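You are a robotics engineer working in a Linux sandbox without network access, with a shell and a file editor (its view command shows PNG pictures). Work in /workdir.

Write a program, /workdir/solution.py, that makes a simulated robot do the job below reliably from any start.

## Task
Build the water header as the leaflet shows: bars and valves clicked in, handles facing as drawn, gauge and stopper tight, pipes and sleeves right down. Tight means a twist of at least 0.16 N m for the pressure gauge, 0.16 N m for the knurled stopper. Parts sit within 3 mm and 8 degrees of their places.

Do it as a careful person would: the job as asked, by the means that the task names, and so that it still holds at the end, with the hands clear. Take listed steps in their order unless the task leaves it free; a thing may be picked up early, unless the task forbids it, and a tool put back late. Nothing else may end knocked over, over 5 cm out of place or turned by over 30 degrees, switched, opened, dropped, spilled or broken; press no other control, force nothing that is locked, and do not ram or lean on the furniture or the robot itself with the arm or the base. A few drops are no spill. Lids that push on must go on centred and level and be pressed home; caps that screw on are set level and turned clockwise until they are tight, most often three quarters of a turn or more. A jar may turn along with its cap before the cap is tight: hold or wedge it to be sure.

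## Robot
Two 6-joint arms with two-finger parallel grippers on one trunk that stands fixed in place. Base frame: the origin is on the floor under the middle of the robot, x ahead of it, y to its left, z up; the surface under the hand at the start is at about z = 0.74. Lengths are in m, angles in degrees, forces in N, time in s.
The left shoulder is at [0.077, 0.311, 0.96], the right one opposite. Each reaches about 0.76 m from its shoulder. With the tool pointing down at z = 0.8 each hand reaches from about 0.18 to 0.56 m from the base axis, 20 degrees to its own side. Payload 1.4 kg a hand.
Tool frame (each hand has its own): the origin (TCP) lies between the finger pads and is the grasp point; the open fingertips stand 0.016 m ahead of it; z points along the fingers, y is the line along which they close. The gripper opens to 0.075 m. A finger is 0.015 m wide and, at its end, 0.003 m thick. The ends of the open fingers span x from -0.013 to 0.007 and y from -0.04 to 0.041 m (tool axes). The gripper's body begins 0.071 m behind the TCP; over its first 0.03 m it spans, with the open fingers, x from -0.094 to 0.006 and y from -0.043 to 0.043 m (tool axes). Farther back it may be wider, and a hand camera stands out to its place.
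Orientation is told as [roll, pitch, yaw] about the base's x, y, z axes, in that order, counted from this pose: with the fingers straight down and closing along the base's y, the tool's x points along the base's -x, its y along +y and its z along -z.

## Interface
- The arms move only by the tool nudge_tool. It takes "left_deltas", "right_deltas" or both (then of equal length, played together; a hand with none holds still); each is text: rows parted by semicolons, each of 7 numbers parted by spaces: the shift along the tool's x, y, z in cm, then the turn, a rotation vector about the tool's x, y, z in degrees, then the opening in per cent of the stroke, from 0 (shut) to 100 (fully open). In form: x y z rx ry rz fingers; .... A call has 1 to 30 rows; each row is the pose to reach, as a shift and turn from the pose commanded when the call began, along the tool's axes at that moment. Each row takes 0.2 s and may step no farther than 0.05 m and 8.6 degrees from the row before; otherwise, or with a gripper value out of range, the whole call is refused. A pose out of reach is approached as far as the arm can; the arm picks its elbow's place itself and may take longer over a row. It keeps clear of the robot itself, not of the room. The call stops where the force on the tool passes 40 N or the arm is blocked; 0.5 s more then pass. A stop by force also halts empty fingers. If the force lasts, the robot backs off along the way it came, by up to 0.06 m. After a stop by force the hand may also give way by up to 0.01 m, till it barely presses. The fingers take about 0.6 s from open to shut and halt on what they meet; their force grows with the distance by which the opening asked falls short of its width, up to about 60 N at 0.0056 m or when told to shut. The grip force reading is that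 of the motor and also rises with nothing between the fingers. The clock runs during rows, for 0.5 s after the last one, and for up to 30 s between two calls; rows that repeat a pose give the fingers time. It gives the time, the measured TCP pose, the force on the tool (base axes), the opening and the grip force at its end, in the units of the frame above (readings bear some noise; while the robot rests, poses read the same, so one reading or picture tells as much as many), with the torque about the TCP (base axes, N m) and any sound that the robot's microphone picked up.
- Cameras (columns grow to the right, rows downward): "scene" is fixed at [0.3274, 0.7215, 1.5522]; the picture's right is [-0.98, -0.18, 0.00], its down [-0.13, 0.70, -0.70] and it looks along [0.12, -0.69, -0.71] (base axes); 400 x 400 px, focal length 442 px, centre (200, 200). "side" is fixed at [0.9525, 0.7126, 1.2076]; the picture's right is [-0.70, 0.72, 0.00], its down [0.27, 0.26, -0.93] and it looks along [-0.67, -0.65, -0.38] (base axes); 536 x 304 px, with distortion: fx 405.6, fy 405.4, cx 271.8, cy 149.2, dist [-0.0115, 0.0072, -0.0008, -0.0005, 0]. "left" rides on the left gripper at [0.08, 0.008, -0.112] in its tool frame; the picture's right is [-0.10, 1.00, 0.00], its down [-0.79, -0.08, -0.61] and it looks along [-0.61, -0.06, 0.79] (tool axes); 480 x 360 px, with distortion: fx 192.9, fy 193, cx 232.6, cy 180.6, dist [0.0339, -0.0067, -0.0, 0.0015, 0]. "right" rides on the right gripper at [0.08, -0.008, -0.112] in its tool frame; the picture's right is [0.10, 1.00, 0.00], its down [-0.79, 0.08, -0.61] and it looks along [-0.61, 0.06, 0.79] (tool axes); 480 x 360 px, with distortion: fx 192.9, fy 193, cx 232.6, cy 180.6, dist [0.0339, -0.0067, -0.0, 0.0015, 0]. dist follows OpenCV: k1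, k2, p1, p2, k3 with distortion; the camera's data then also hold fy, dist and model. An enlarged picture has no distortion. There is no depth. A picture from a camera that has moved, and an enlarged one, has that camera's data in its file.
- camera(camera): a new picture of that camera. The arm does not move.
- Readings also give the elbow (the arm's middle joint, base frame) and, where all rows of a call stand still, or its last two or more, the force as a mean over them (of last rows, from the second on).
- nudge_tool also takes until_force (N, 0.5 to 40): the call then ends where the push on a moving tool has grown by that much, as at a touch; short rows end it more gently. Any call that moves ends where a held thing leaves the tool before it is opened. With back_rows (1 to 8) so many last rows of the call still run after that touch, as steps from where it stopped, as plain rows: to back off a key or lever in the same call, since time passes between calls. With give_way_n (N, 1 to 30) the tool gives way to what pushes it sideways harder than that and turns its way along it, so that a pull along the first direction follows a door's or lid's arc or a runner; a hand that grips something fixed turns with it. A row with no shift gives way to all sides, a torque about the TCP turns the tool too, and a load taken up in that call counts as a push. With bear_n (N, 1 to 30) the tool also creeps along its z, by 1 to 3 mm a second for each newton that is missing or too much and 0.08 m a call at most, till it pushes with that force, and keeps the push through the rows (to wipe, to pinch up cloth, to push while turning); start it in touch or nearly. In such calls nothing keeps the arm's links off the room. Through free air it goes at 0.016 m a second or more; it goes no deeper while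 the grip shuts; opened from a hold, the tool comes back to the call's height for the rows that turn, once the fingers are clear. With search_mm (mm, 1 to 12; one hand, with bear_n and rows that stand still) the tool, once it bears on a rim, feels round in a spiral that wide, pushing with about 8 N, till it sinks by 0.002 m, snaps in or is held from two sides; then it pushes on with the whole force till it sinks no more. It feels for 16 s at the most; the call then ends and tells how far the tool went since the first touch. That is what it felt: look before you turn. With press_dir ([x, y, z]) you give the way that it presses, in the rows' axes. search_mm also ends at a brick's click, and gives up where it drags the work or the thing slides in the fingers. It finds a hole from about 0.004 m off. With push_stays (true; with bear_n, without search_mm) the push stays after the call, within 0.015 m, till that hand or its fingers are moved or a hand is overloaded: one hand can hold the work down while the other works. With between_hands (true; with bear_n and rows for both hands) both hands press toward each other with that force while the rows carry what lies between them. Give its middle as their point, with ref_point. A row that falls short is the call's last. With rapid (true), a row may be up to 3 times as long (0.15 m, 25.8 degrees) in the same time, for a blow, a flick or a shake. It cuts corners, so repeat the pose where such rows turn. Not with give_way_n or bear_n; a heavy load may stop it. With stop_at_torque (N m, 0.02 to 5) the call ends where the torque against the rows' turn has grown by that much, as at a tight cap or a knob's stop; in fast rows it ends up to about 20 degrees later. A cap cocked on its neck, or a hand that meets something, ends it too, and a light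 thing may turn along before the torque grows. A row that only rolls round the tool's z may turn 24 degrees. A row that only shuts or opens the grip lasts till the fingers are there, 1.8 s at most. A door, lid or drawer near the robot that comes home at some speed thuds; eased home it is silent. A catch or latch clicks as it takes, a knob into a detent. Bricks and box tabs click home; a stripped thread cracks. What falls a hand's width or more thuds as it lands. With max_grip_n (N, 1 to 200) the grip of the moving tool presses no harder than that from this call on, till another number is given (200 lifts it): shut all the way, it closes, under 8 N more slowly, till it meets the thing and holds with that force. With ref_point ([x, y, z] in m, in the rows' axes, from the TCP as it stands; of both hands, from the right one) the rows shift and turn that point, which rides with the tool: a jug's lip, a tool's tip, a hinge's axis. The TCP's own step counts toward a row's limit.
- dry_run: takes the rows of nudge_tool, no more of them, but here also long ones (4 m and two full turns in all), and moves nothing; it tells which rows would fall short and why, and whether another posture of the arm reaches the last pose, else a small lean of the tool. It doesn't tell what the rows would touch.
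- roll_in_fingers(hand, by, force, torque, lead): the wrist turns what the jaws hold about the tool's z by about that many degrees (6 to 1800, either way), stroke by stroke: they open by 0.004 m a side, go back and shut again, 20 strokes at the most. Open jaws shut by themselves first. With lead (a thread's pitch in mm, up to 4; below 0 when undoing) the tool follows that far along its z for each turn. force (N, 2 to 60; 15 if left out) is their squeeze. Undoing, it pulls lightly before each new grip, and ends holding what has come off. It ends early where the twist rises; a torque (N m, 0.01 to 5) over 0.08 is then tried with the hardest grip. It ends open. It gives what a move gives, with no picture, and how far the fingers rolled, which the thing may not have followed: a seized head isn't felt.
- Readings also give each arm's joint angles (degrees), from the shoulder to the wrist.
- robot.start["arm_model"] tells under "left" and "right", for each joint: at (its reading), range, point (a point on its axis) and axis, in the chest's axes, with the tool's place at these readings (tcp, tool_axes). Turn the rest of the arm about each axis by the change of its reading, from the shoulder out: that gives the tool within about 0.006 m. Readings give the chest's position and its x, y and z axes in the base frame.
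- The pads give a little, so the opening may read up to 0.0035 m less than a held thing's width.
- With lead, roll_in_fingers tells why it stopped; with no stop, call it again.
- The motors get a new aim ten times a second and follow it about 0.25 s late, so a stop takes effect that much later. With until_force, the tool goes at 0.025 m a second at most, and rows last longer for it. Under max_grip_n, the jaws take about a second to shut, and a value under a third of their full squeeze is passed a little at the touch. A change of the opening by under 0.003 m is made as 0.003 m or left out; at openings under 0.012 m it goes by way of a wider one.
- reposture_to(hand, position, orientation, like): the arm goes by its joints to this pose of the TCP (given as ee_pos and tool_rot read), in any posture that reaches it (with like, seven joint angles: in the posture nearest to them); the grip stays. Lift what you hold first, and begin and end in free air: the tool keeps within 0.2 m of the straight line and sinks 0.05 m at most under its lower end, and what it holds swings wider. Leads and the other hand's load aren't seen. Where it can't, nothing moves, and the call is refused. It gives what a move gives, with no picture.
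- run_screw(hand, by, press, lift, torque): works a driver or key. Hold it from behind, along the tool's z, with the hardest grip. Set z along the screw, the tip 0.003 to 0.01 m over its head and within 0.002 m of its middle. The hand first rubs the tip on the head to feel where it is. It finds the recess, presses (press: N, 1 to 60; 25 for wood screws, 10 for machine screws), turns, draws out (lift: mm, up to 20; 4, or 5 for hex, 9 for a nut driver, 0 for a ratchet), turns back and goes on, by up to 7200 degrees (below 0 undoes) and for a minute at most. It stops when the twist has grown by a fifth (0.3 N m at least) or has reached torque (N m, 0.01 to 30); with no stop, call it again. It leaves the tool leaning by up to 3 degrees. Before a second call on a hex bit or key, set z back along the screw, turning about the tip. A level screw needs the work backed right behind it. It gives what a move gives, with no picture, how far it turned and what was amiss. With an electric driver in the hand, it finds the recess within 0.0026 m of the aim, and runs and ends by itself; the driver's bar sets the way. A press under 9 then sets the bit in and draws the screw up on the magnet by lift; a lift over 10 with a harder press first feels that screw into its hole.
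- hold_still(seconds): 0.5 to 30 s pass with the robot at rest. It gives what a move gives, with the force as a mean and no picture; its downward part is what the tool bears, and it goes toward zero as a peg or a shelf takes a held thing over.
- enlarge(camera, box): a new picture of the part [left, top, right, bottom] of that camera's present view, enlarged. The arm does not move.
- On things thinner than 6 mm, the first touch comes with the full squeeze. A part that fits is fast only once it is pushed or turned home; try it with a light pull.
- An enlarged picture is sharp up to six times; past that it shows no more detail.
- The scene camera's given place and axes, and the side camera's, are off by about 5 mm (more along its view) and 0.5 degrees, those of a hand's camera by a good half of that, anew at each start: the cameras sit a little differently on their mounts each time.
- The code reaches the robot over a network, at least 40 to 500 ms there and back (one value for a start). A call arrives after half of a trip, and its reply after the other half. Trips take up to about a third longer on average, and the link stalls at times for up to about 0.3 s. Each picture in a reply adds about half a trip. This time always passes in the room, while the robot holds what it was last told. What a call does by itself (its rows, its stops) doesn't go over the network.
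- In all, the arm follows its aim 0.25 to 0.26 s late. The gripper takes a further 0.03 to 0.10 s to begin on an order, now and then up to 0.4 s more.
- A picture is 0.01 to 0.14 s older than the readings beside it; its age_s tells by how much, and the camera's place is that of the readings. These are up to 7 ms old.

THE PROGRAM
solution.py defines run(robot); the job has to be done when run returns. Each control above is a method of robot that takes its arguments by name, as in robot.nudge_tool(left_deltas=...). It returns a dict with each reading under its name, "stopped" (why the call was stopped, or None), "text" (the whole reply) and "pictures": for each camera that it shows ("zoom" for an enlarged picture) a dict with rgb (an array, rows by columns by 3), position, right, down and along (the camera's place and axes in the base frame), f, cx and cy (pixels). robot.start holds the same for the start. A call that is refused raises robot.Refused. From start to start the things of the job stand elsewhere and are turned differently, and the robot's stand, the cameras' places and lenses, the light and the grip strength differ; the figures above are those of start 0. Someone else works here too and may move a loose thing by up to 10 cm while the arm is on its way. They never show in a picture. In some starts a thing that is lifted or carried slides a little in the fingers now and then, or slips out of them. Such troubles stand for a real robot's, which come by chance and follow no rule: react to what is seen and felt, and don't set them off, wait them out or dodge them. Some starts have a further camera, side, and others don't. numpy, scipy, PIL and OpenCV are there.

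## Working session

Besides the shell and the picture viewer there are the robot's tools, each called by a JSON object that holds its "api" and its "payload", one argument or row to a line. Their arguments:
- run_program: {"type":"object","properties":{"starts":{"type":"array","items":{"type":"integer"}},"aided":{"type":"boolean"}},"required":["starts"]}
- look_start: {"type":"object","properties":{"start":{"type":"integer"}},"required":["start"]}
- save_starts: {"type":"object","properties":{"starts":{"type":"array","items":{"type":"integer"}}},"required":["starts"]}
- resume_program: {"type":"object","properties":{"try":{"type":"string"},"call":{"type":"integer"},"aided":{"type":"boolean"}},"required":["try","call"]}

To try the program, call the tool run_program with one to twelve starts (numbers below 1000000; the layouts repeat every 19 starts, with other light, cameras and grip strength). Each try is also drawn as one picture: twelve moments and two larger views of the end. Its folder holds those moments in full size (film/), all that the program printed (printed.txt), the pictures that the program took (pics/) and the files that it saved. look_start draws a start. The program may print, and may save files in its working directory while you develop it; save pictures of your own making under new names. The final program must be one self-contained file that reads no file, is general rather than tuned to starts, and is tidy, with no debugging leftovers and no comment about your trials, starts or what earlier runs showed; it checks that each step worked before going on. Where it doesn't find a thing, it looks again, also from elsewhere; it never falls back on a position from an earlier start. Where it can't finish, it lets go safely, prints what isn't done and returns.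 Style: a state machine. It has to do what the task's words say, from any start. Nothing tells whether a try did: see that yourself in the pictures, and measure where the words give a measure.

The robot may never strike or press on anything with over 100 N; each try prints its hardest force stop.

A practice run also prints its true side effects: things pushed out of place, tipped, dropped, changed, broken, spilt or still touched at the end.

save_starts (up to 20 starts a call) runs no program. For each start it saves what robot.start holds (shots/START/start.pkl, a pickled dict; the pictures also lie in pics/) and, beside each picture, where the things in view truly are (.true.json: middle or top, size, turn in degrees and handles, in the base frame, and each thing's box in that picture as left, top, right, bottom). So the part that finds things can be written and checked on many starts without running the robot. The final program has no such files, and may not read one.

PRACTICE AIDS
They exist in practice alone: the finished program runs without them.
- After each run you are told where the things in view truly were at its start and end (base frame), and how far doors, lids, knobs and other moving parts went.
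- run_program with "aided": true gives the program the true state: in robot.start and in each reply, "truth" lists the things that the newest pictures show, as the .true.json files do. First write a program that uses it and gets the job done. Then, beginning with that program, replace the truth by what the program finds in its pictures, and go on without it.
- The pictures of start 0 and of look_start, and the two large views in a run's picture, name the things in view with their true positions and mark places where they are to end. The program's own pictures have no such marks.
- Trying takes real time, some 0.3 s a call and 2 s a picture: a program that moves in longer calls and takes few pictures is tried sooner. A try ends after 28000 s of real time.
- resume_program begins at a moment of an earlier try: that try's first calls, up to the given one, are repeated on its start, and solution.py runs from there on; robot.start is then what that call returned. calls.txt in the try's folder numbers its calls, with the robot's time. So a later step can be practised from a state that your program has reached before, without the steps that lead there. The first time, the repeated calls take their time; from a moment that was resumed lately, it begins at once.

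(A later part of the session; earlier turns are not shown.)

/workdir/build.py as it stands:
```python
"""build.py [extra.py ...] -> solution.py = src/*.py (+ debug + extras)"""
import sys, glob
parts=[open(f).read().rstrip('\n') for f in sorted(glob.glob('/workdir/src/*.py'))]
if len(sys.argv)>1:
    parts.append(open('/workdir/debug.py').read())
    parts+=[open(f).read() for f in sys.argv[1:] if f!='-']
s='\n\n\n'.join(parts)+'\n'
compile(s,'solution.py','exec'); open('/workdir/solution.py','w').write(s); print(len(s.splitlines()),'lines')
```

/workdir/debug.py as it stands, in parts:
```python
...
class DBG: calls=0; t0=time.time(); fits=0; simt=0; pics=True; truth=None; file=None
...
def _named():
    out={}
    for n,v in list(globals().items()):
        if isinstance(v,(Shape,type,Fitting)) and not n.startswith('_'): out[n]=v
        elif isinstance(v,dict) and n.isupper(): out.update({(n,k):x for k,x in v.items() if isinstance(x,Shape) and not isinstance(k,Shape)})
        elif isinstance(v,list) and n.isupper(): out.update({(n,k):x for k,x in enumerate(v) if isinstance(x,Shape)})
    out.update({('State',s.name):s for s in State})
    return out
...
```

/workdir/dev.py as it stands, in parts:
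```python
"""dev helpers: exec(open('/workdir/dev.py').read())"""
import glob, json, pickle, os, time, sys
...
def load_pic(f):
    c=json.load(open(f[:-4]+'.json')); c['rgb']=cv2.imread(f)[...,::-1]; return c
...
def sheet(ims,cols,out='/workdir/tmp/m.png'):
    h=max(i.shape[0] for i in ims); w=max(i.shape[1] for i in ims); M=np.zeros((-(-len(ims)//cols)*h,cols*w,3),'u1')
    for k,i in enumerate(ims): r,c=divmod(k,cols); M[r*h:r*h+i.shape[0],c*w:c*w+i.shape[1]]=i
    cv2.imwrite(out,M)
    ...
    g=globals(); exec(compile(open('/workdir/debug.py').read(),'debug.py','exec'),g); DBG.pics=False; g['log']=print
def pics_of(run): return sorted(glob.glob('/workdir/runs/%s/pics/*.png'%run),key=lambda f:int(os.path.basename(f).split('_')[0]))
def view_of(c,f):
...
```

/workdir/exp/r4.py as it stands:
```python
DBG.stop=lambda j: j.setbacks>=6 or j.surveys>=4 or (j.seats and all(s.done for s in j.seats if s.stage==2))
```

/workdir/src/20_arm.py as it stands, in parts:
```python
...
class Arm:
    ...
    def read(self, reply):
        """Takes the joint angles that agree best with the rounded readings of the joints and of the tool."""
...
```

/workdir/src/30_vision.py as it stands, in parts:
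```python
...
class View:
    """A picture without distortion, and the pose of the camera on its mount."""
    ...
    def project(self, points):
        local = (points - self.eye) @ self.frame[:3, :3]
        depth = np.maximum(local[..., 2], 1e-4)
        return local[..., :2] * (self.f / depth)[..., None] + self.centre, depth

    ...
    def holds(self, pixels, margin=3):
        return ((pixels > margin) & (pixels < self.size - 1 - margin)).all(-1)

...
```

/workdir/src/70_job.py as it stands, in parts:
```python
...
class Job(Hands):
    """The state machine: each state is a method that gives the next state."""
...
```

View /workdir/tmp/m.png

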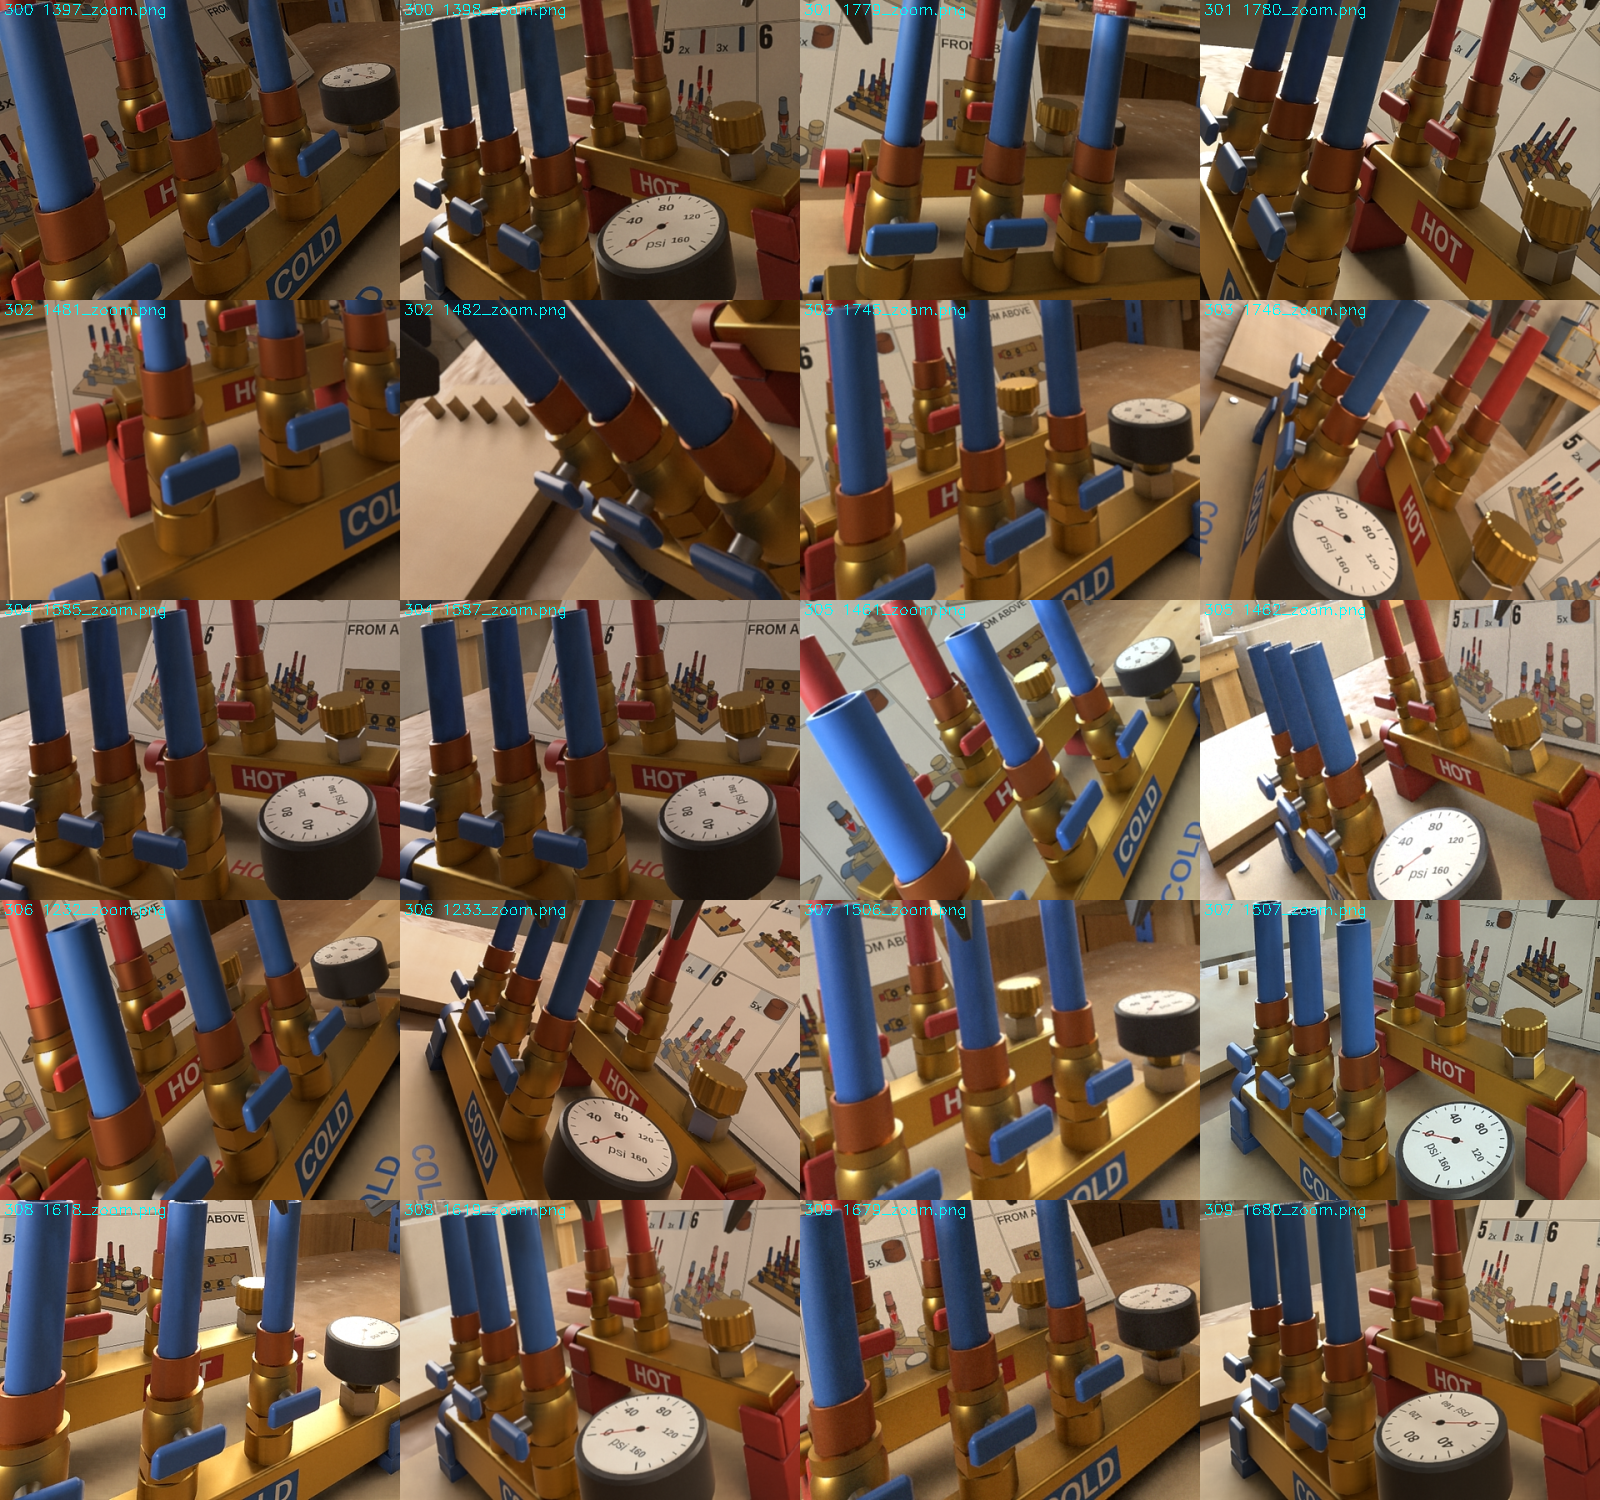

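{"api": "run_program", "payload": {
  "starts": [301,320,339]
}}

```text
start 301: the program ran to its end; ended at 1129 s after 563 calls; force stops 0; side effects: none; picture: runs/054_start301/film.png
truly, at the start (base frame, m): blue pipe stub middle [0.458, 0.509, 0.796], turned -67.0 degrees; copper sleeve middle [0.453, -0.357, 0.75], turned -13.0 degrees; blue pipe stub middle [0.477, 0.462, 0.796], turned -67.0 degrees; copper sleeve middle [0.425, -0.27, 0.764], turned -90.0 degrees; blue pipe stub middle [0.497, 0.416, 0.796], turned -67.0 degrees; copper sleeve middle [0.425, -0.22, 0.764], turned -90.0 degrees; red pipe stub middle [0.516, 0.37, 0.796], turned -67.0 degrees; copper sleeve middle [0.425, -0.17, 0.764], turned -90.0 degrees; red pipe stub middle [0.535, 0.324, 0.796], turned -67.0 degrees; copper sleeve middle [0.448, -0.096, 0.764], turned 161.0 degrees; cold water bar middle [0.286, 0.356, 0.761], turned -80.0 degrees; blue handled valve middle [0.494, -0.12, 0.778], turned -90.0 degrees; blue handled valve middle [0.494, -0.17, 0.778], turned -90.0 degrees; blue handled valve middle [0.494, -0.22, 0.778], turned -90.0 degrees; hot water bar middle [0.41, 0.483, 0.77], turned 126.0 degrees; red handled valve middle [0.494, -0.27, 0.778], turned -90.0 degrees
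truly, at the end (base frame, m): blue pipe stub middle [0.458, 0.509, 0.796], turned -67.0 degrees; copper sleeve middle [0.453, -0.357, 0.75], turned -13.0 degrees; blue pipe stub middle [0.477, 0.462, 0.796], turned -67.0 degrees; copper sleeve middle [0.425, -0.27, 0.764], turned -90.0 degrees; blue pipe stub middle [0.497, 0.416, 0.796], turned -67.0 degrees; copper sleeve middle [0.425, -0.22, 0.764], turned -90.0 degrees; red pipe stub middle [0.516, 0.37, 0.796], turned -67.0 degrees; copper sleeve middle [0.425, -0.17, 0.764], turned -90.0 degrees; red pipe stub middle [0.535, 0.324, 0.796], turned -67.0 degrees; copper sleeve middle [0.448, -0.096, 0.764], turned 161.0 degrees; cold water bar middle [0.46, 0.098, 0.783], turned -90.0 degrees; blue handled valve middle [0.494, -0.12, 0.778], turned -90.0 degrees; blue handled valve middle [0.494, -0.17, 0.778], turned -90.0 degrees; blue handled valve middle [0.494, -0.22, 0.778], turned -90.0 degrees; hot water bar middle [0.552, 0.098, 0.803], turned -90.0 degrees; red handled valve middle [0.494, -0.27, 0.778], turned -90.0 degrees
setback: the hot bar doesn't show where it should

start 320: the program ran to its end; ended at 1108 s after 628 calls; force stops 1, the hardest at 40 N; side effects: none; picture: runs/054_start320/film.png
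truly, at the start (base frame, m): blue pipe stub middle [0.458, 0.509, 0.796], turned -67.0 degrees; copper sleeve middle [0.453, -0.357, 0.75], turned -13.0 degrees; blue pipe stub middle [0.477, 0.462, 0.796], turned -67.0 degrees; copper sleeve middle [0.425, -0.27, 0.764], turned -90.0 degrees; blue pipe stub middle [0.497, 0.416, 0.796], turned -67.0 degrees; copper sleeve middle [0.425, -0.22, 0.764], turned -90.0 degrees; red pipe stub middle [0.516, 0.37, 0.796], turned -67.0 degrees; copper sleeve middle [0.425, -0.17, 0.764], turned -90.0 degrees; red pipe stub middle [0.535, 0.324, 0.796], turned -67.0 degrees; copper sleeve middle [0.448, -0.096, 0.764], turned 161.0 degrees; cold water bar middle [0.286, 0.356, 0.761], turned -80.0 degrees; blue handled valve middle [0.494, -0.12, 0.778], turned -90.0 degrees; blue handled valve middle [0.494, -0.17, 0.778], turned -90.0 degrees; blue handled valve middle [0.494, -0.22, 0.778], turned -90.0 degrees; hot water bar middle [0.41, 0.483, 0.77], turned 126.0 degrees; red handled valve middle [0.494, -0.27, 0.778], turned -90.0 degrees
truly, at the end (base frame, m): blue pipe stub middle [0.458, 0.509, 0.796], turned -67.0 degrees; copper sleeve middle [0.453, -0.357, 0.75], turned -13.0 degrees; blue pipe stub middle [0.477, 0.463, 0.796], turned -67.0 degrees; copper sleeve middle [0.425, -0.27, 0.764], turned -90.0 degrees; blue pipe stub middle [0.497, 0.416, 0.796], turned -67.0 degrees; copper sleeve middle [0.425, -0.22, 0.764], turned -90.0 degrees; red pipe stub middle [0.516, 0.37, 0.796], turned -67.0 degrees; copper sleeve middle [0.425, -0.17, 0.764], turned -90.0 degrees; red pipe stub middle [0.535, 0.324, 0.796], turned -67.0 degrees; copper sleeve middle [0.448, -0.096, 0.764], turned 161.0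 degrees; cold water bar middle [0.46, 0.098, 0.783], turned -90.0 degrees; blue handled valve middle [0.494, -0.12, 0.778], turned -90.0 degrees; blue handled valve middle [0.494, -0.17, 0.778], turned -90.0 degrees; blue handled valve middle [0.494, -0.22, 0.778], turned -90.0 degrees; hot water bar middle [0.552, 0.098, 0.803], turned -90.0 degrees; red handled valve middle [0.494, -0.27, 0.778], turned -90.0 degrees
setback: the cold bar has slipped from the hand

start 339: the program ran to its end; ended at 1016 s after 526 calls; force stops 0; side effects: none; picture: runs/054_start339/film.png
truly, at the start (base frame, m): blue pipe stub middle [0.458, 0.509, 0.796], turned -67.0 degrees; copper sleeve middle [0.453, -0.357, 0.75], turned -13.0 degrees; blue pipe stub middle [0.477, 0.462, 0.796], turned -67.0 degrees; copper sleeve middle [0.425, -0.27, 0.764], turned -90.0 degrees; blue pipe stub middle [0.497, 0.416, 0.796], turned -67.0 degrees; copper sleeve middle [0.425, -0.22, 0.764], turned -90.0 degrees; red pipe stub middle [0.516, 0.37, 0.796], turned -67.0 degrees; copper sleeve middle [0.425, -0.17, 0.764], turned -90.0 degrees; red pipe stub middle [0.535, 0.324, 0.796], turned -67.0 degrees; copper sleeve middle [0.448, -0.096, 0.764], turned 161.0 degrees; cold water bar middle [0.286, 0.356, 0.761], turned -80.0 degrees; blue handled valve middle [0.494, -0.12, 0.778], turned -90.0 degrees; blue handled valve middle [0.494, -0.17, 0.778], turned -90.0 degrees; blue handled valve middle [0.494, -0.22, 0.778], turned -90.0 degrees; hot water bar middle [0.41, 0.483, 0.77], turned 126.0 degrees; red handled valve middle [0.494, -0.27, 0.778], turned -90.0 degrees
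truly, at the end (base frame, m): blue pipe stub middle [0.458, 0.509, 0.796], turned -67.0 degrees; copper sleeve middle [0.453, -0.357, 0.75], turned -13.0 degrees; blue pipe stub middle [0.477, 0.462, 0.796], turned -67.0 degrees; copper sleeve middle [0.425, -0.27, 0.764], turned -90.0 degrees; blue pipe stub middle [0.497, 0.416, 0.796], turned -67.0 degrees; copper sleeve middle [0.425, -0.22, 0.764], turned -90.0 degrees; red pipe stub middle [0.516, 0.37, 0.796], turned -67.0 degrees; copper sleeve middle [0.425, -0.17, 0.764], turned -90.0 degrees; red pipe stub middle [0.535, 0.324, 0.796], turned -67.0 degrees; copper sleeve middle [0.448, -0.096, 0.764], turned 161.0 degrees; cold water bar middle [0.46, 0.098, 0.783], turned -90.0 degrees; blue handled valve middle [0.494, -0.12, 0.778], turned -90.0 degrees; blue handled valve middle [0.494, -0.17, 0.778], turned -90.0 degrees; blue handled valve middle [0.494, -0.22, 0.778], turned -90.0 degrees; hot water bar middle [0.552, 0.098, 0.803], turned -90.0 degrees; red handled valve middle [0.494, -0.27, 0.778], turned -90.0 degrees
```

```bash
cd /workdir; ./Q 054 | sed 's/ w0 v0\]/]/g; s/ w[0-9] v1 P[0-9]*\]/]/g; s/ w[0-9] v1\]/]/g'; grep -ho "gauge([^)]*)[0-9]*\|MISSING.*" runs/054_start301/log.txt | head -20; for s in 301 320 339; do echo $s; grep "gauge" runs/054_start$s/log.txt | grep -v "parts\|track" | cut -c1-200; done
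```

```text
== 054_start301
26 38s r29 SURVEY MISSING ['gauge'] HBl>[76] HBr>[101] HBl[130]
136 267s r258 *** SETBACK the hot bar doesn't show where it should
136 267s r258 SURVEY MISSING ['gauge'] HBl[181]* CBl>[223] CBr>[250] CBl[274]* str[315 w4 v1 Pk15:0.42]
464 924s r856 SURVEY MISSING ['gauge']
513 1016s r940 SURVEY MISSING ['gauge']
563 1129s r1035 END done 3 of 19
== 054_start320
28 33s r26 SURVEY HBl>[74] HBr>[99] HBl[124]* CBl>[174]F CBl>[205]L
226 400s r385 *** SETBACK the cold bar has slipped from the hand
226 400s r385 SURVEY CBl[276]* str[321 w5 v1 Pk21:0.53] gar[497 w6 v1 Pk13:0.41]
628 1107s r998 END done 4 of 19
== 054_start339
24 34s r26 SURVEY HBl>[70] HBr>[92] HBl[120]* CBl>[170] CBr>[193] CBl[215]* str[260 w6 v2 Pk18:0.42] gar[415 w4 v1 Pk11:0.35]
526 1015s r919 END done 4 of 19
MISSING ['gauge']
MISSING ['gauge']
MISSING ['gauge']
MISSING ['gauge']
301
320
[497 858s r788] PICK gauge(693 -132 762 t0) right cost 1.2 w47 at [ 688.7 -133.5  774.3] az 15 tilt 45 -> at [457.8  -1.1 826.2] az 46 tilt 44 seat risk 0.3
[628 1107s r998]   examine True gauge sup 0.72 seen 273 xy -0.2 -0.6 depth 9.8 rot -1.4 0.8 -0.0 filled True over [0. 0.]
339
[415 788s r729] PICK gauge(695 -133 762 t0) right cost 1.2 w47 at [ 690.4 -133.9  773.9] az 15 tilt 45 -> at [459.   -1.7 826.6] az 60 tilt 45 seat risk 0.3
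[526 1015s r919]   examine True gauge sup 0.78 seen 290 xy -0.1 0.1 depth 9.7 rot 0.6 0.2 0.0 filled True over [0. 0.]
```

```bash
cd /workdir; cat > tmp/crop.py <<'EOF'
exec(open('/workdir/dev.py').read())
run,a,b=sys.argv[1],int(sys.argv[2]),int(sys.argv[3]); P=np.array(list(map(float,sys.argv[4:7]))); ims=[]
for f in sorted(glob.glob('/workdir/runs/%s/pics/*.png'%run),key=lambda f:int(f.split('/')[-1].split('_')[0])):
    n=int(f.split('/')[-1].split('_')[0])
    if not a<=n<=b or 'scene' in f or 'side' in f: continue
    v=View(load_pic(f)); p,d=v.project(P)
    if d>.05 and v.holds(p,0):
        r=.08*v.f/d; s=200/(2*r); M=np.array([[s,0,100-s*p[0]],[0,s,100-s*p[1]]])
        im=cv2.warpAffine(np.clip(v.rgb[...,::-1],0,255).astype('u1'),M,(200,200),flags=cv2.INTER_CUBIC)[::-1,::-1].copy(); cv2.putText(im,'%s %.2f'%(f.split('/')[-1][:-4],d),(3,12),0,.4,(255,255,0)); ims.append(im)
print(len(ims)); sheet(ims[:21],7)
EOF
python tmp/crop.py 054_start301 25 145 .693 -.132 .762; grep -n "GAUGE =" -A6 src/15_shapes.py; grep -n "BENCH_SPAN\|LEAFLET =" -A1 src/15_shapes.py; grep "parts" runs/054_start339/log.txt | head -2 | cut -c1-900
```

```text
25
49:GAUGE = Shape([rod(BRASS, 6.4, (-0.8, 10.1)), rod(BRASS, 8.7, (10.1, 21), crisp=0.3), rod(DARK, 23.55, (21, 41.7)),
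50-               rod(PALE, 21.4, (41.7, 41.9))])
51-PARTS_TRAY = Shape([box(WOOD, (-100, 110), (-125, 125), (0, 15.7))]
52-                   + [rod(SHADE, 8.55, (15.7, 15.8), at=(0, y, 0)) for y in range(-100, 101, 50)]
53-                   + [rod(SHADE, 7.25, (15.7, 15.8), at=(75, y, 0)) for y in (-50, 50)])
54-PIPE_TRAY = Shape([box(WOOD, (-105, 105), (-125, 125), (0, 15.7))])
55-FULL_PIPE_TRAY = Shape(PIPE_TRAY.solids + [rod(RED if y < 0 else BLUE, 7.9, (15.7, 95.7), at=(75, y, 0))
57:LEAFLET = Shape([block(PAPER, [(x, y, z) for x, z in ((2, 5), (152, 264), (152, 5)) for y in (-210, 210)])])
58-UNKNOWN = Shape([box(ANY, (-35, 35), (-35, 35), (-15, 45), 0)])
--
62:BENCH_SPAN = np.array([[-0.33, -0.58], [0.36, 0.58]])
63-
[70 112s r111]   parts hot bar(410 480 770 t91)42 cold bar(286 352 761 t101)41 red pipe(516 368 796 t0)67 red pipe(536 322 796 t0)66 blue pipe(496 414 796 t0)54 blue pipe(476 460 796 t0)47 blue pipe(456 505 796 t0)36 stopper(579 -273 760 t0)63 blue valve(497 -124 778 t0)43 gauge(695 -132 762 t0)46 red valve(498 -273 779 t0)39 blue valve(498 -173 778 t0)35 red valve(626 -383 753 t90)38 blue valve(498 -224 779 t0)31 sleeve(450 -99 764 t0)41 sleeve(428 -174 764 t0)38 sleeve(429 -274 764 t0)35 sleeve(428 -224 764 t0)32 sleeve(457 -359 750 t89)35 MISSING []
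```

View /workdir/tmp/m.png

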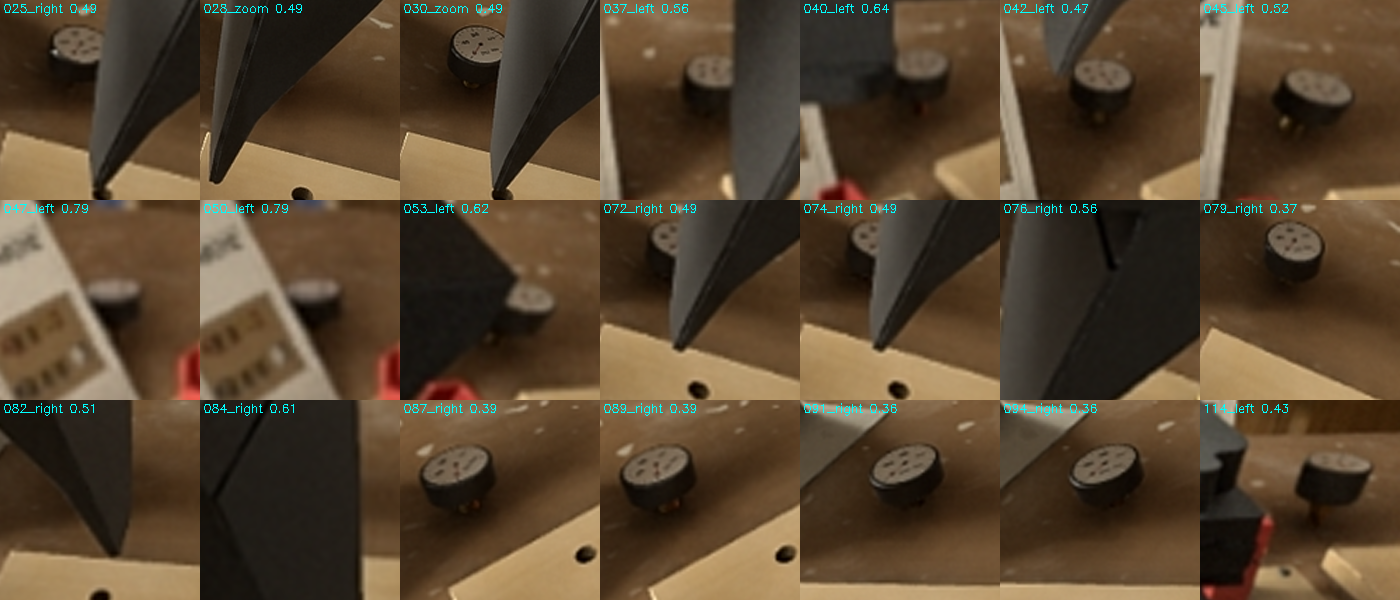

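```bash
cd /workdir; cat > exp/r5.py <<'EOF'
DBG.pics=False
DBG.stop=lambda j: j.setbacks>=3 or j.surveys>=1
def _save(self,views,region):
    ids={id(v):k for k,v in _named().items()}
    class P(pickle.Pickler):
        def reducer_override(s,o):
            if isinstance(o,View): return View.__new__,(View,),{k:(cv2.imencode('.png',np.clip(v+.5,0,255).astype('u1'))[1] if k=='rgb' else v) for k,v in o.__dict__.items()}
            return NotImplemented
        def persistent_id(s,o): return 'robot' if isinstance(o,Proxy) else ids.get(id(o))
    P(open('sv.pkl','wb')).dump((self,views))
Job.find_parts=_save
EOF
python build.py exp/r5.py; python - <<'EOF'
print([s for s in range(400,440)])
EOF
```

```text
3196 lines
[400, 401, 402, 403, 404, 405, 406, 407, 408, 409, 410, 411, 412, 413, 414, 415, 416, 417, 418, 419, 420, 421, 422, 423, 424, 425, 426, 427, 428, 429, 430, 431, 432, 433, 434, 435, 436, 437, 438, 439]
```

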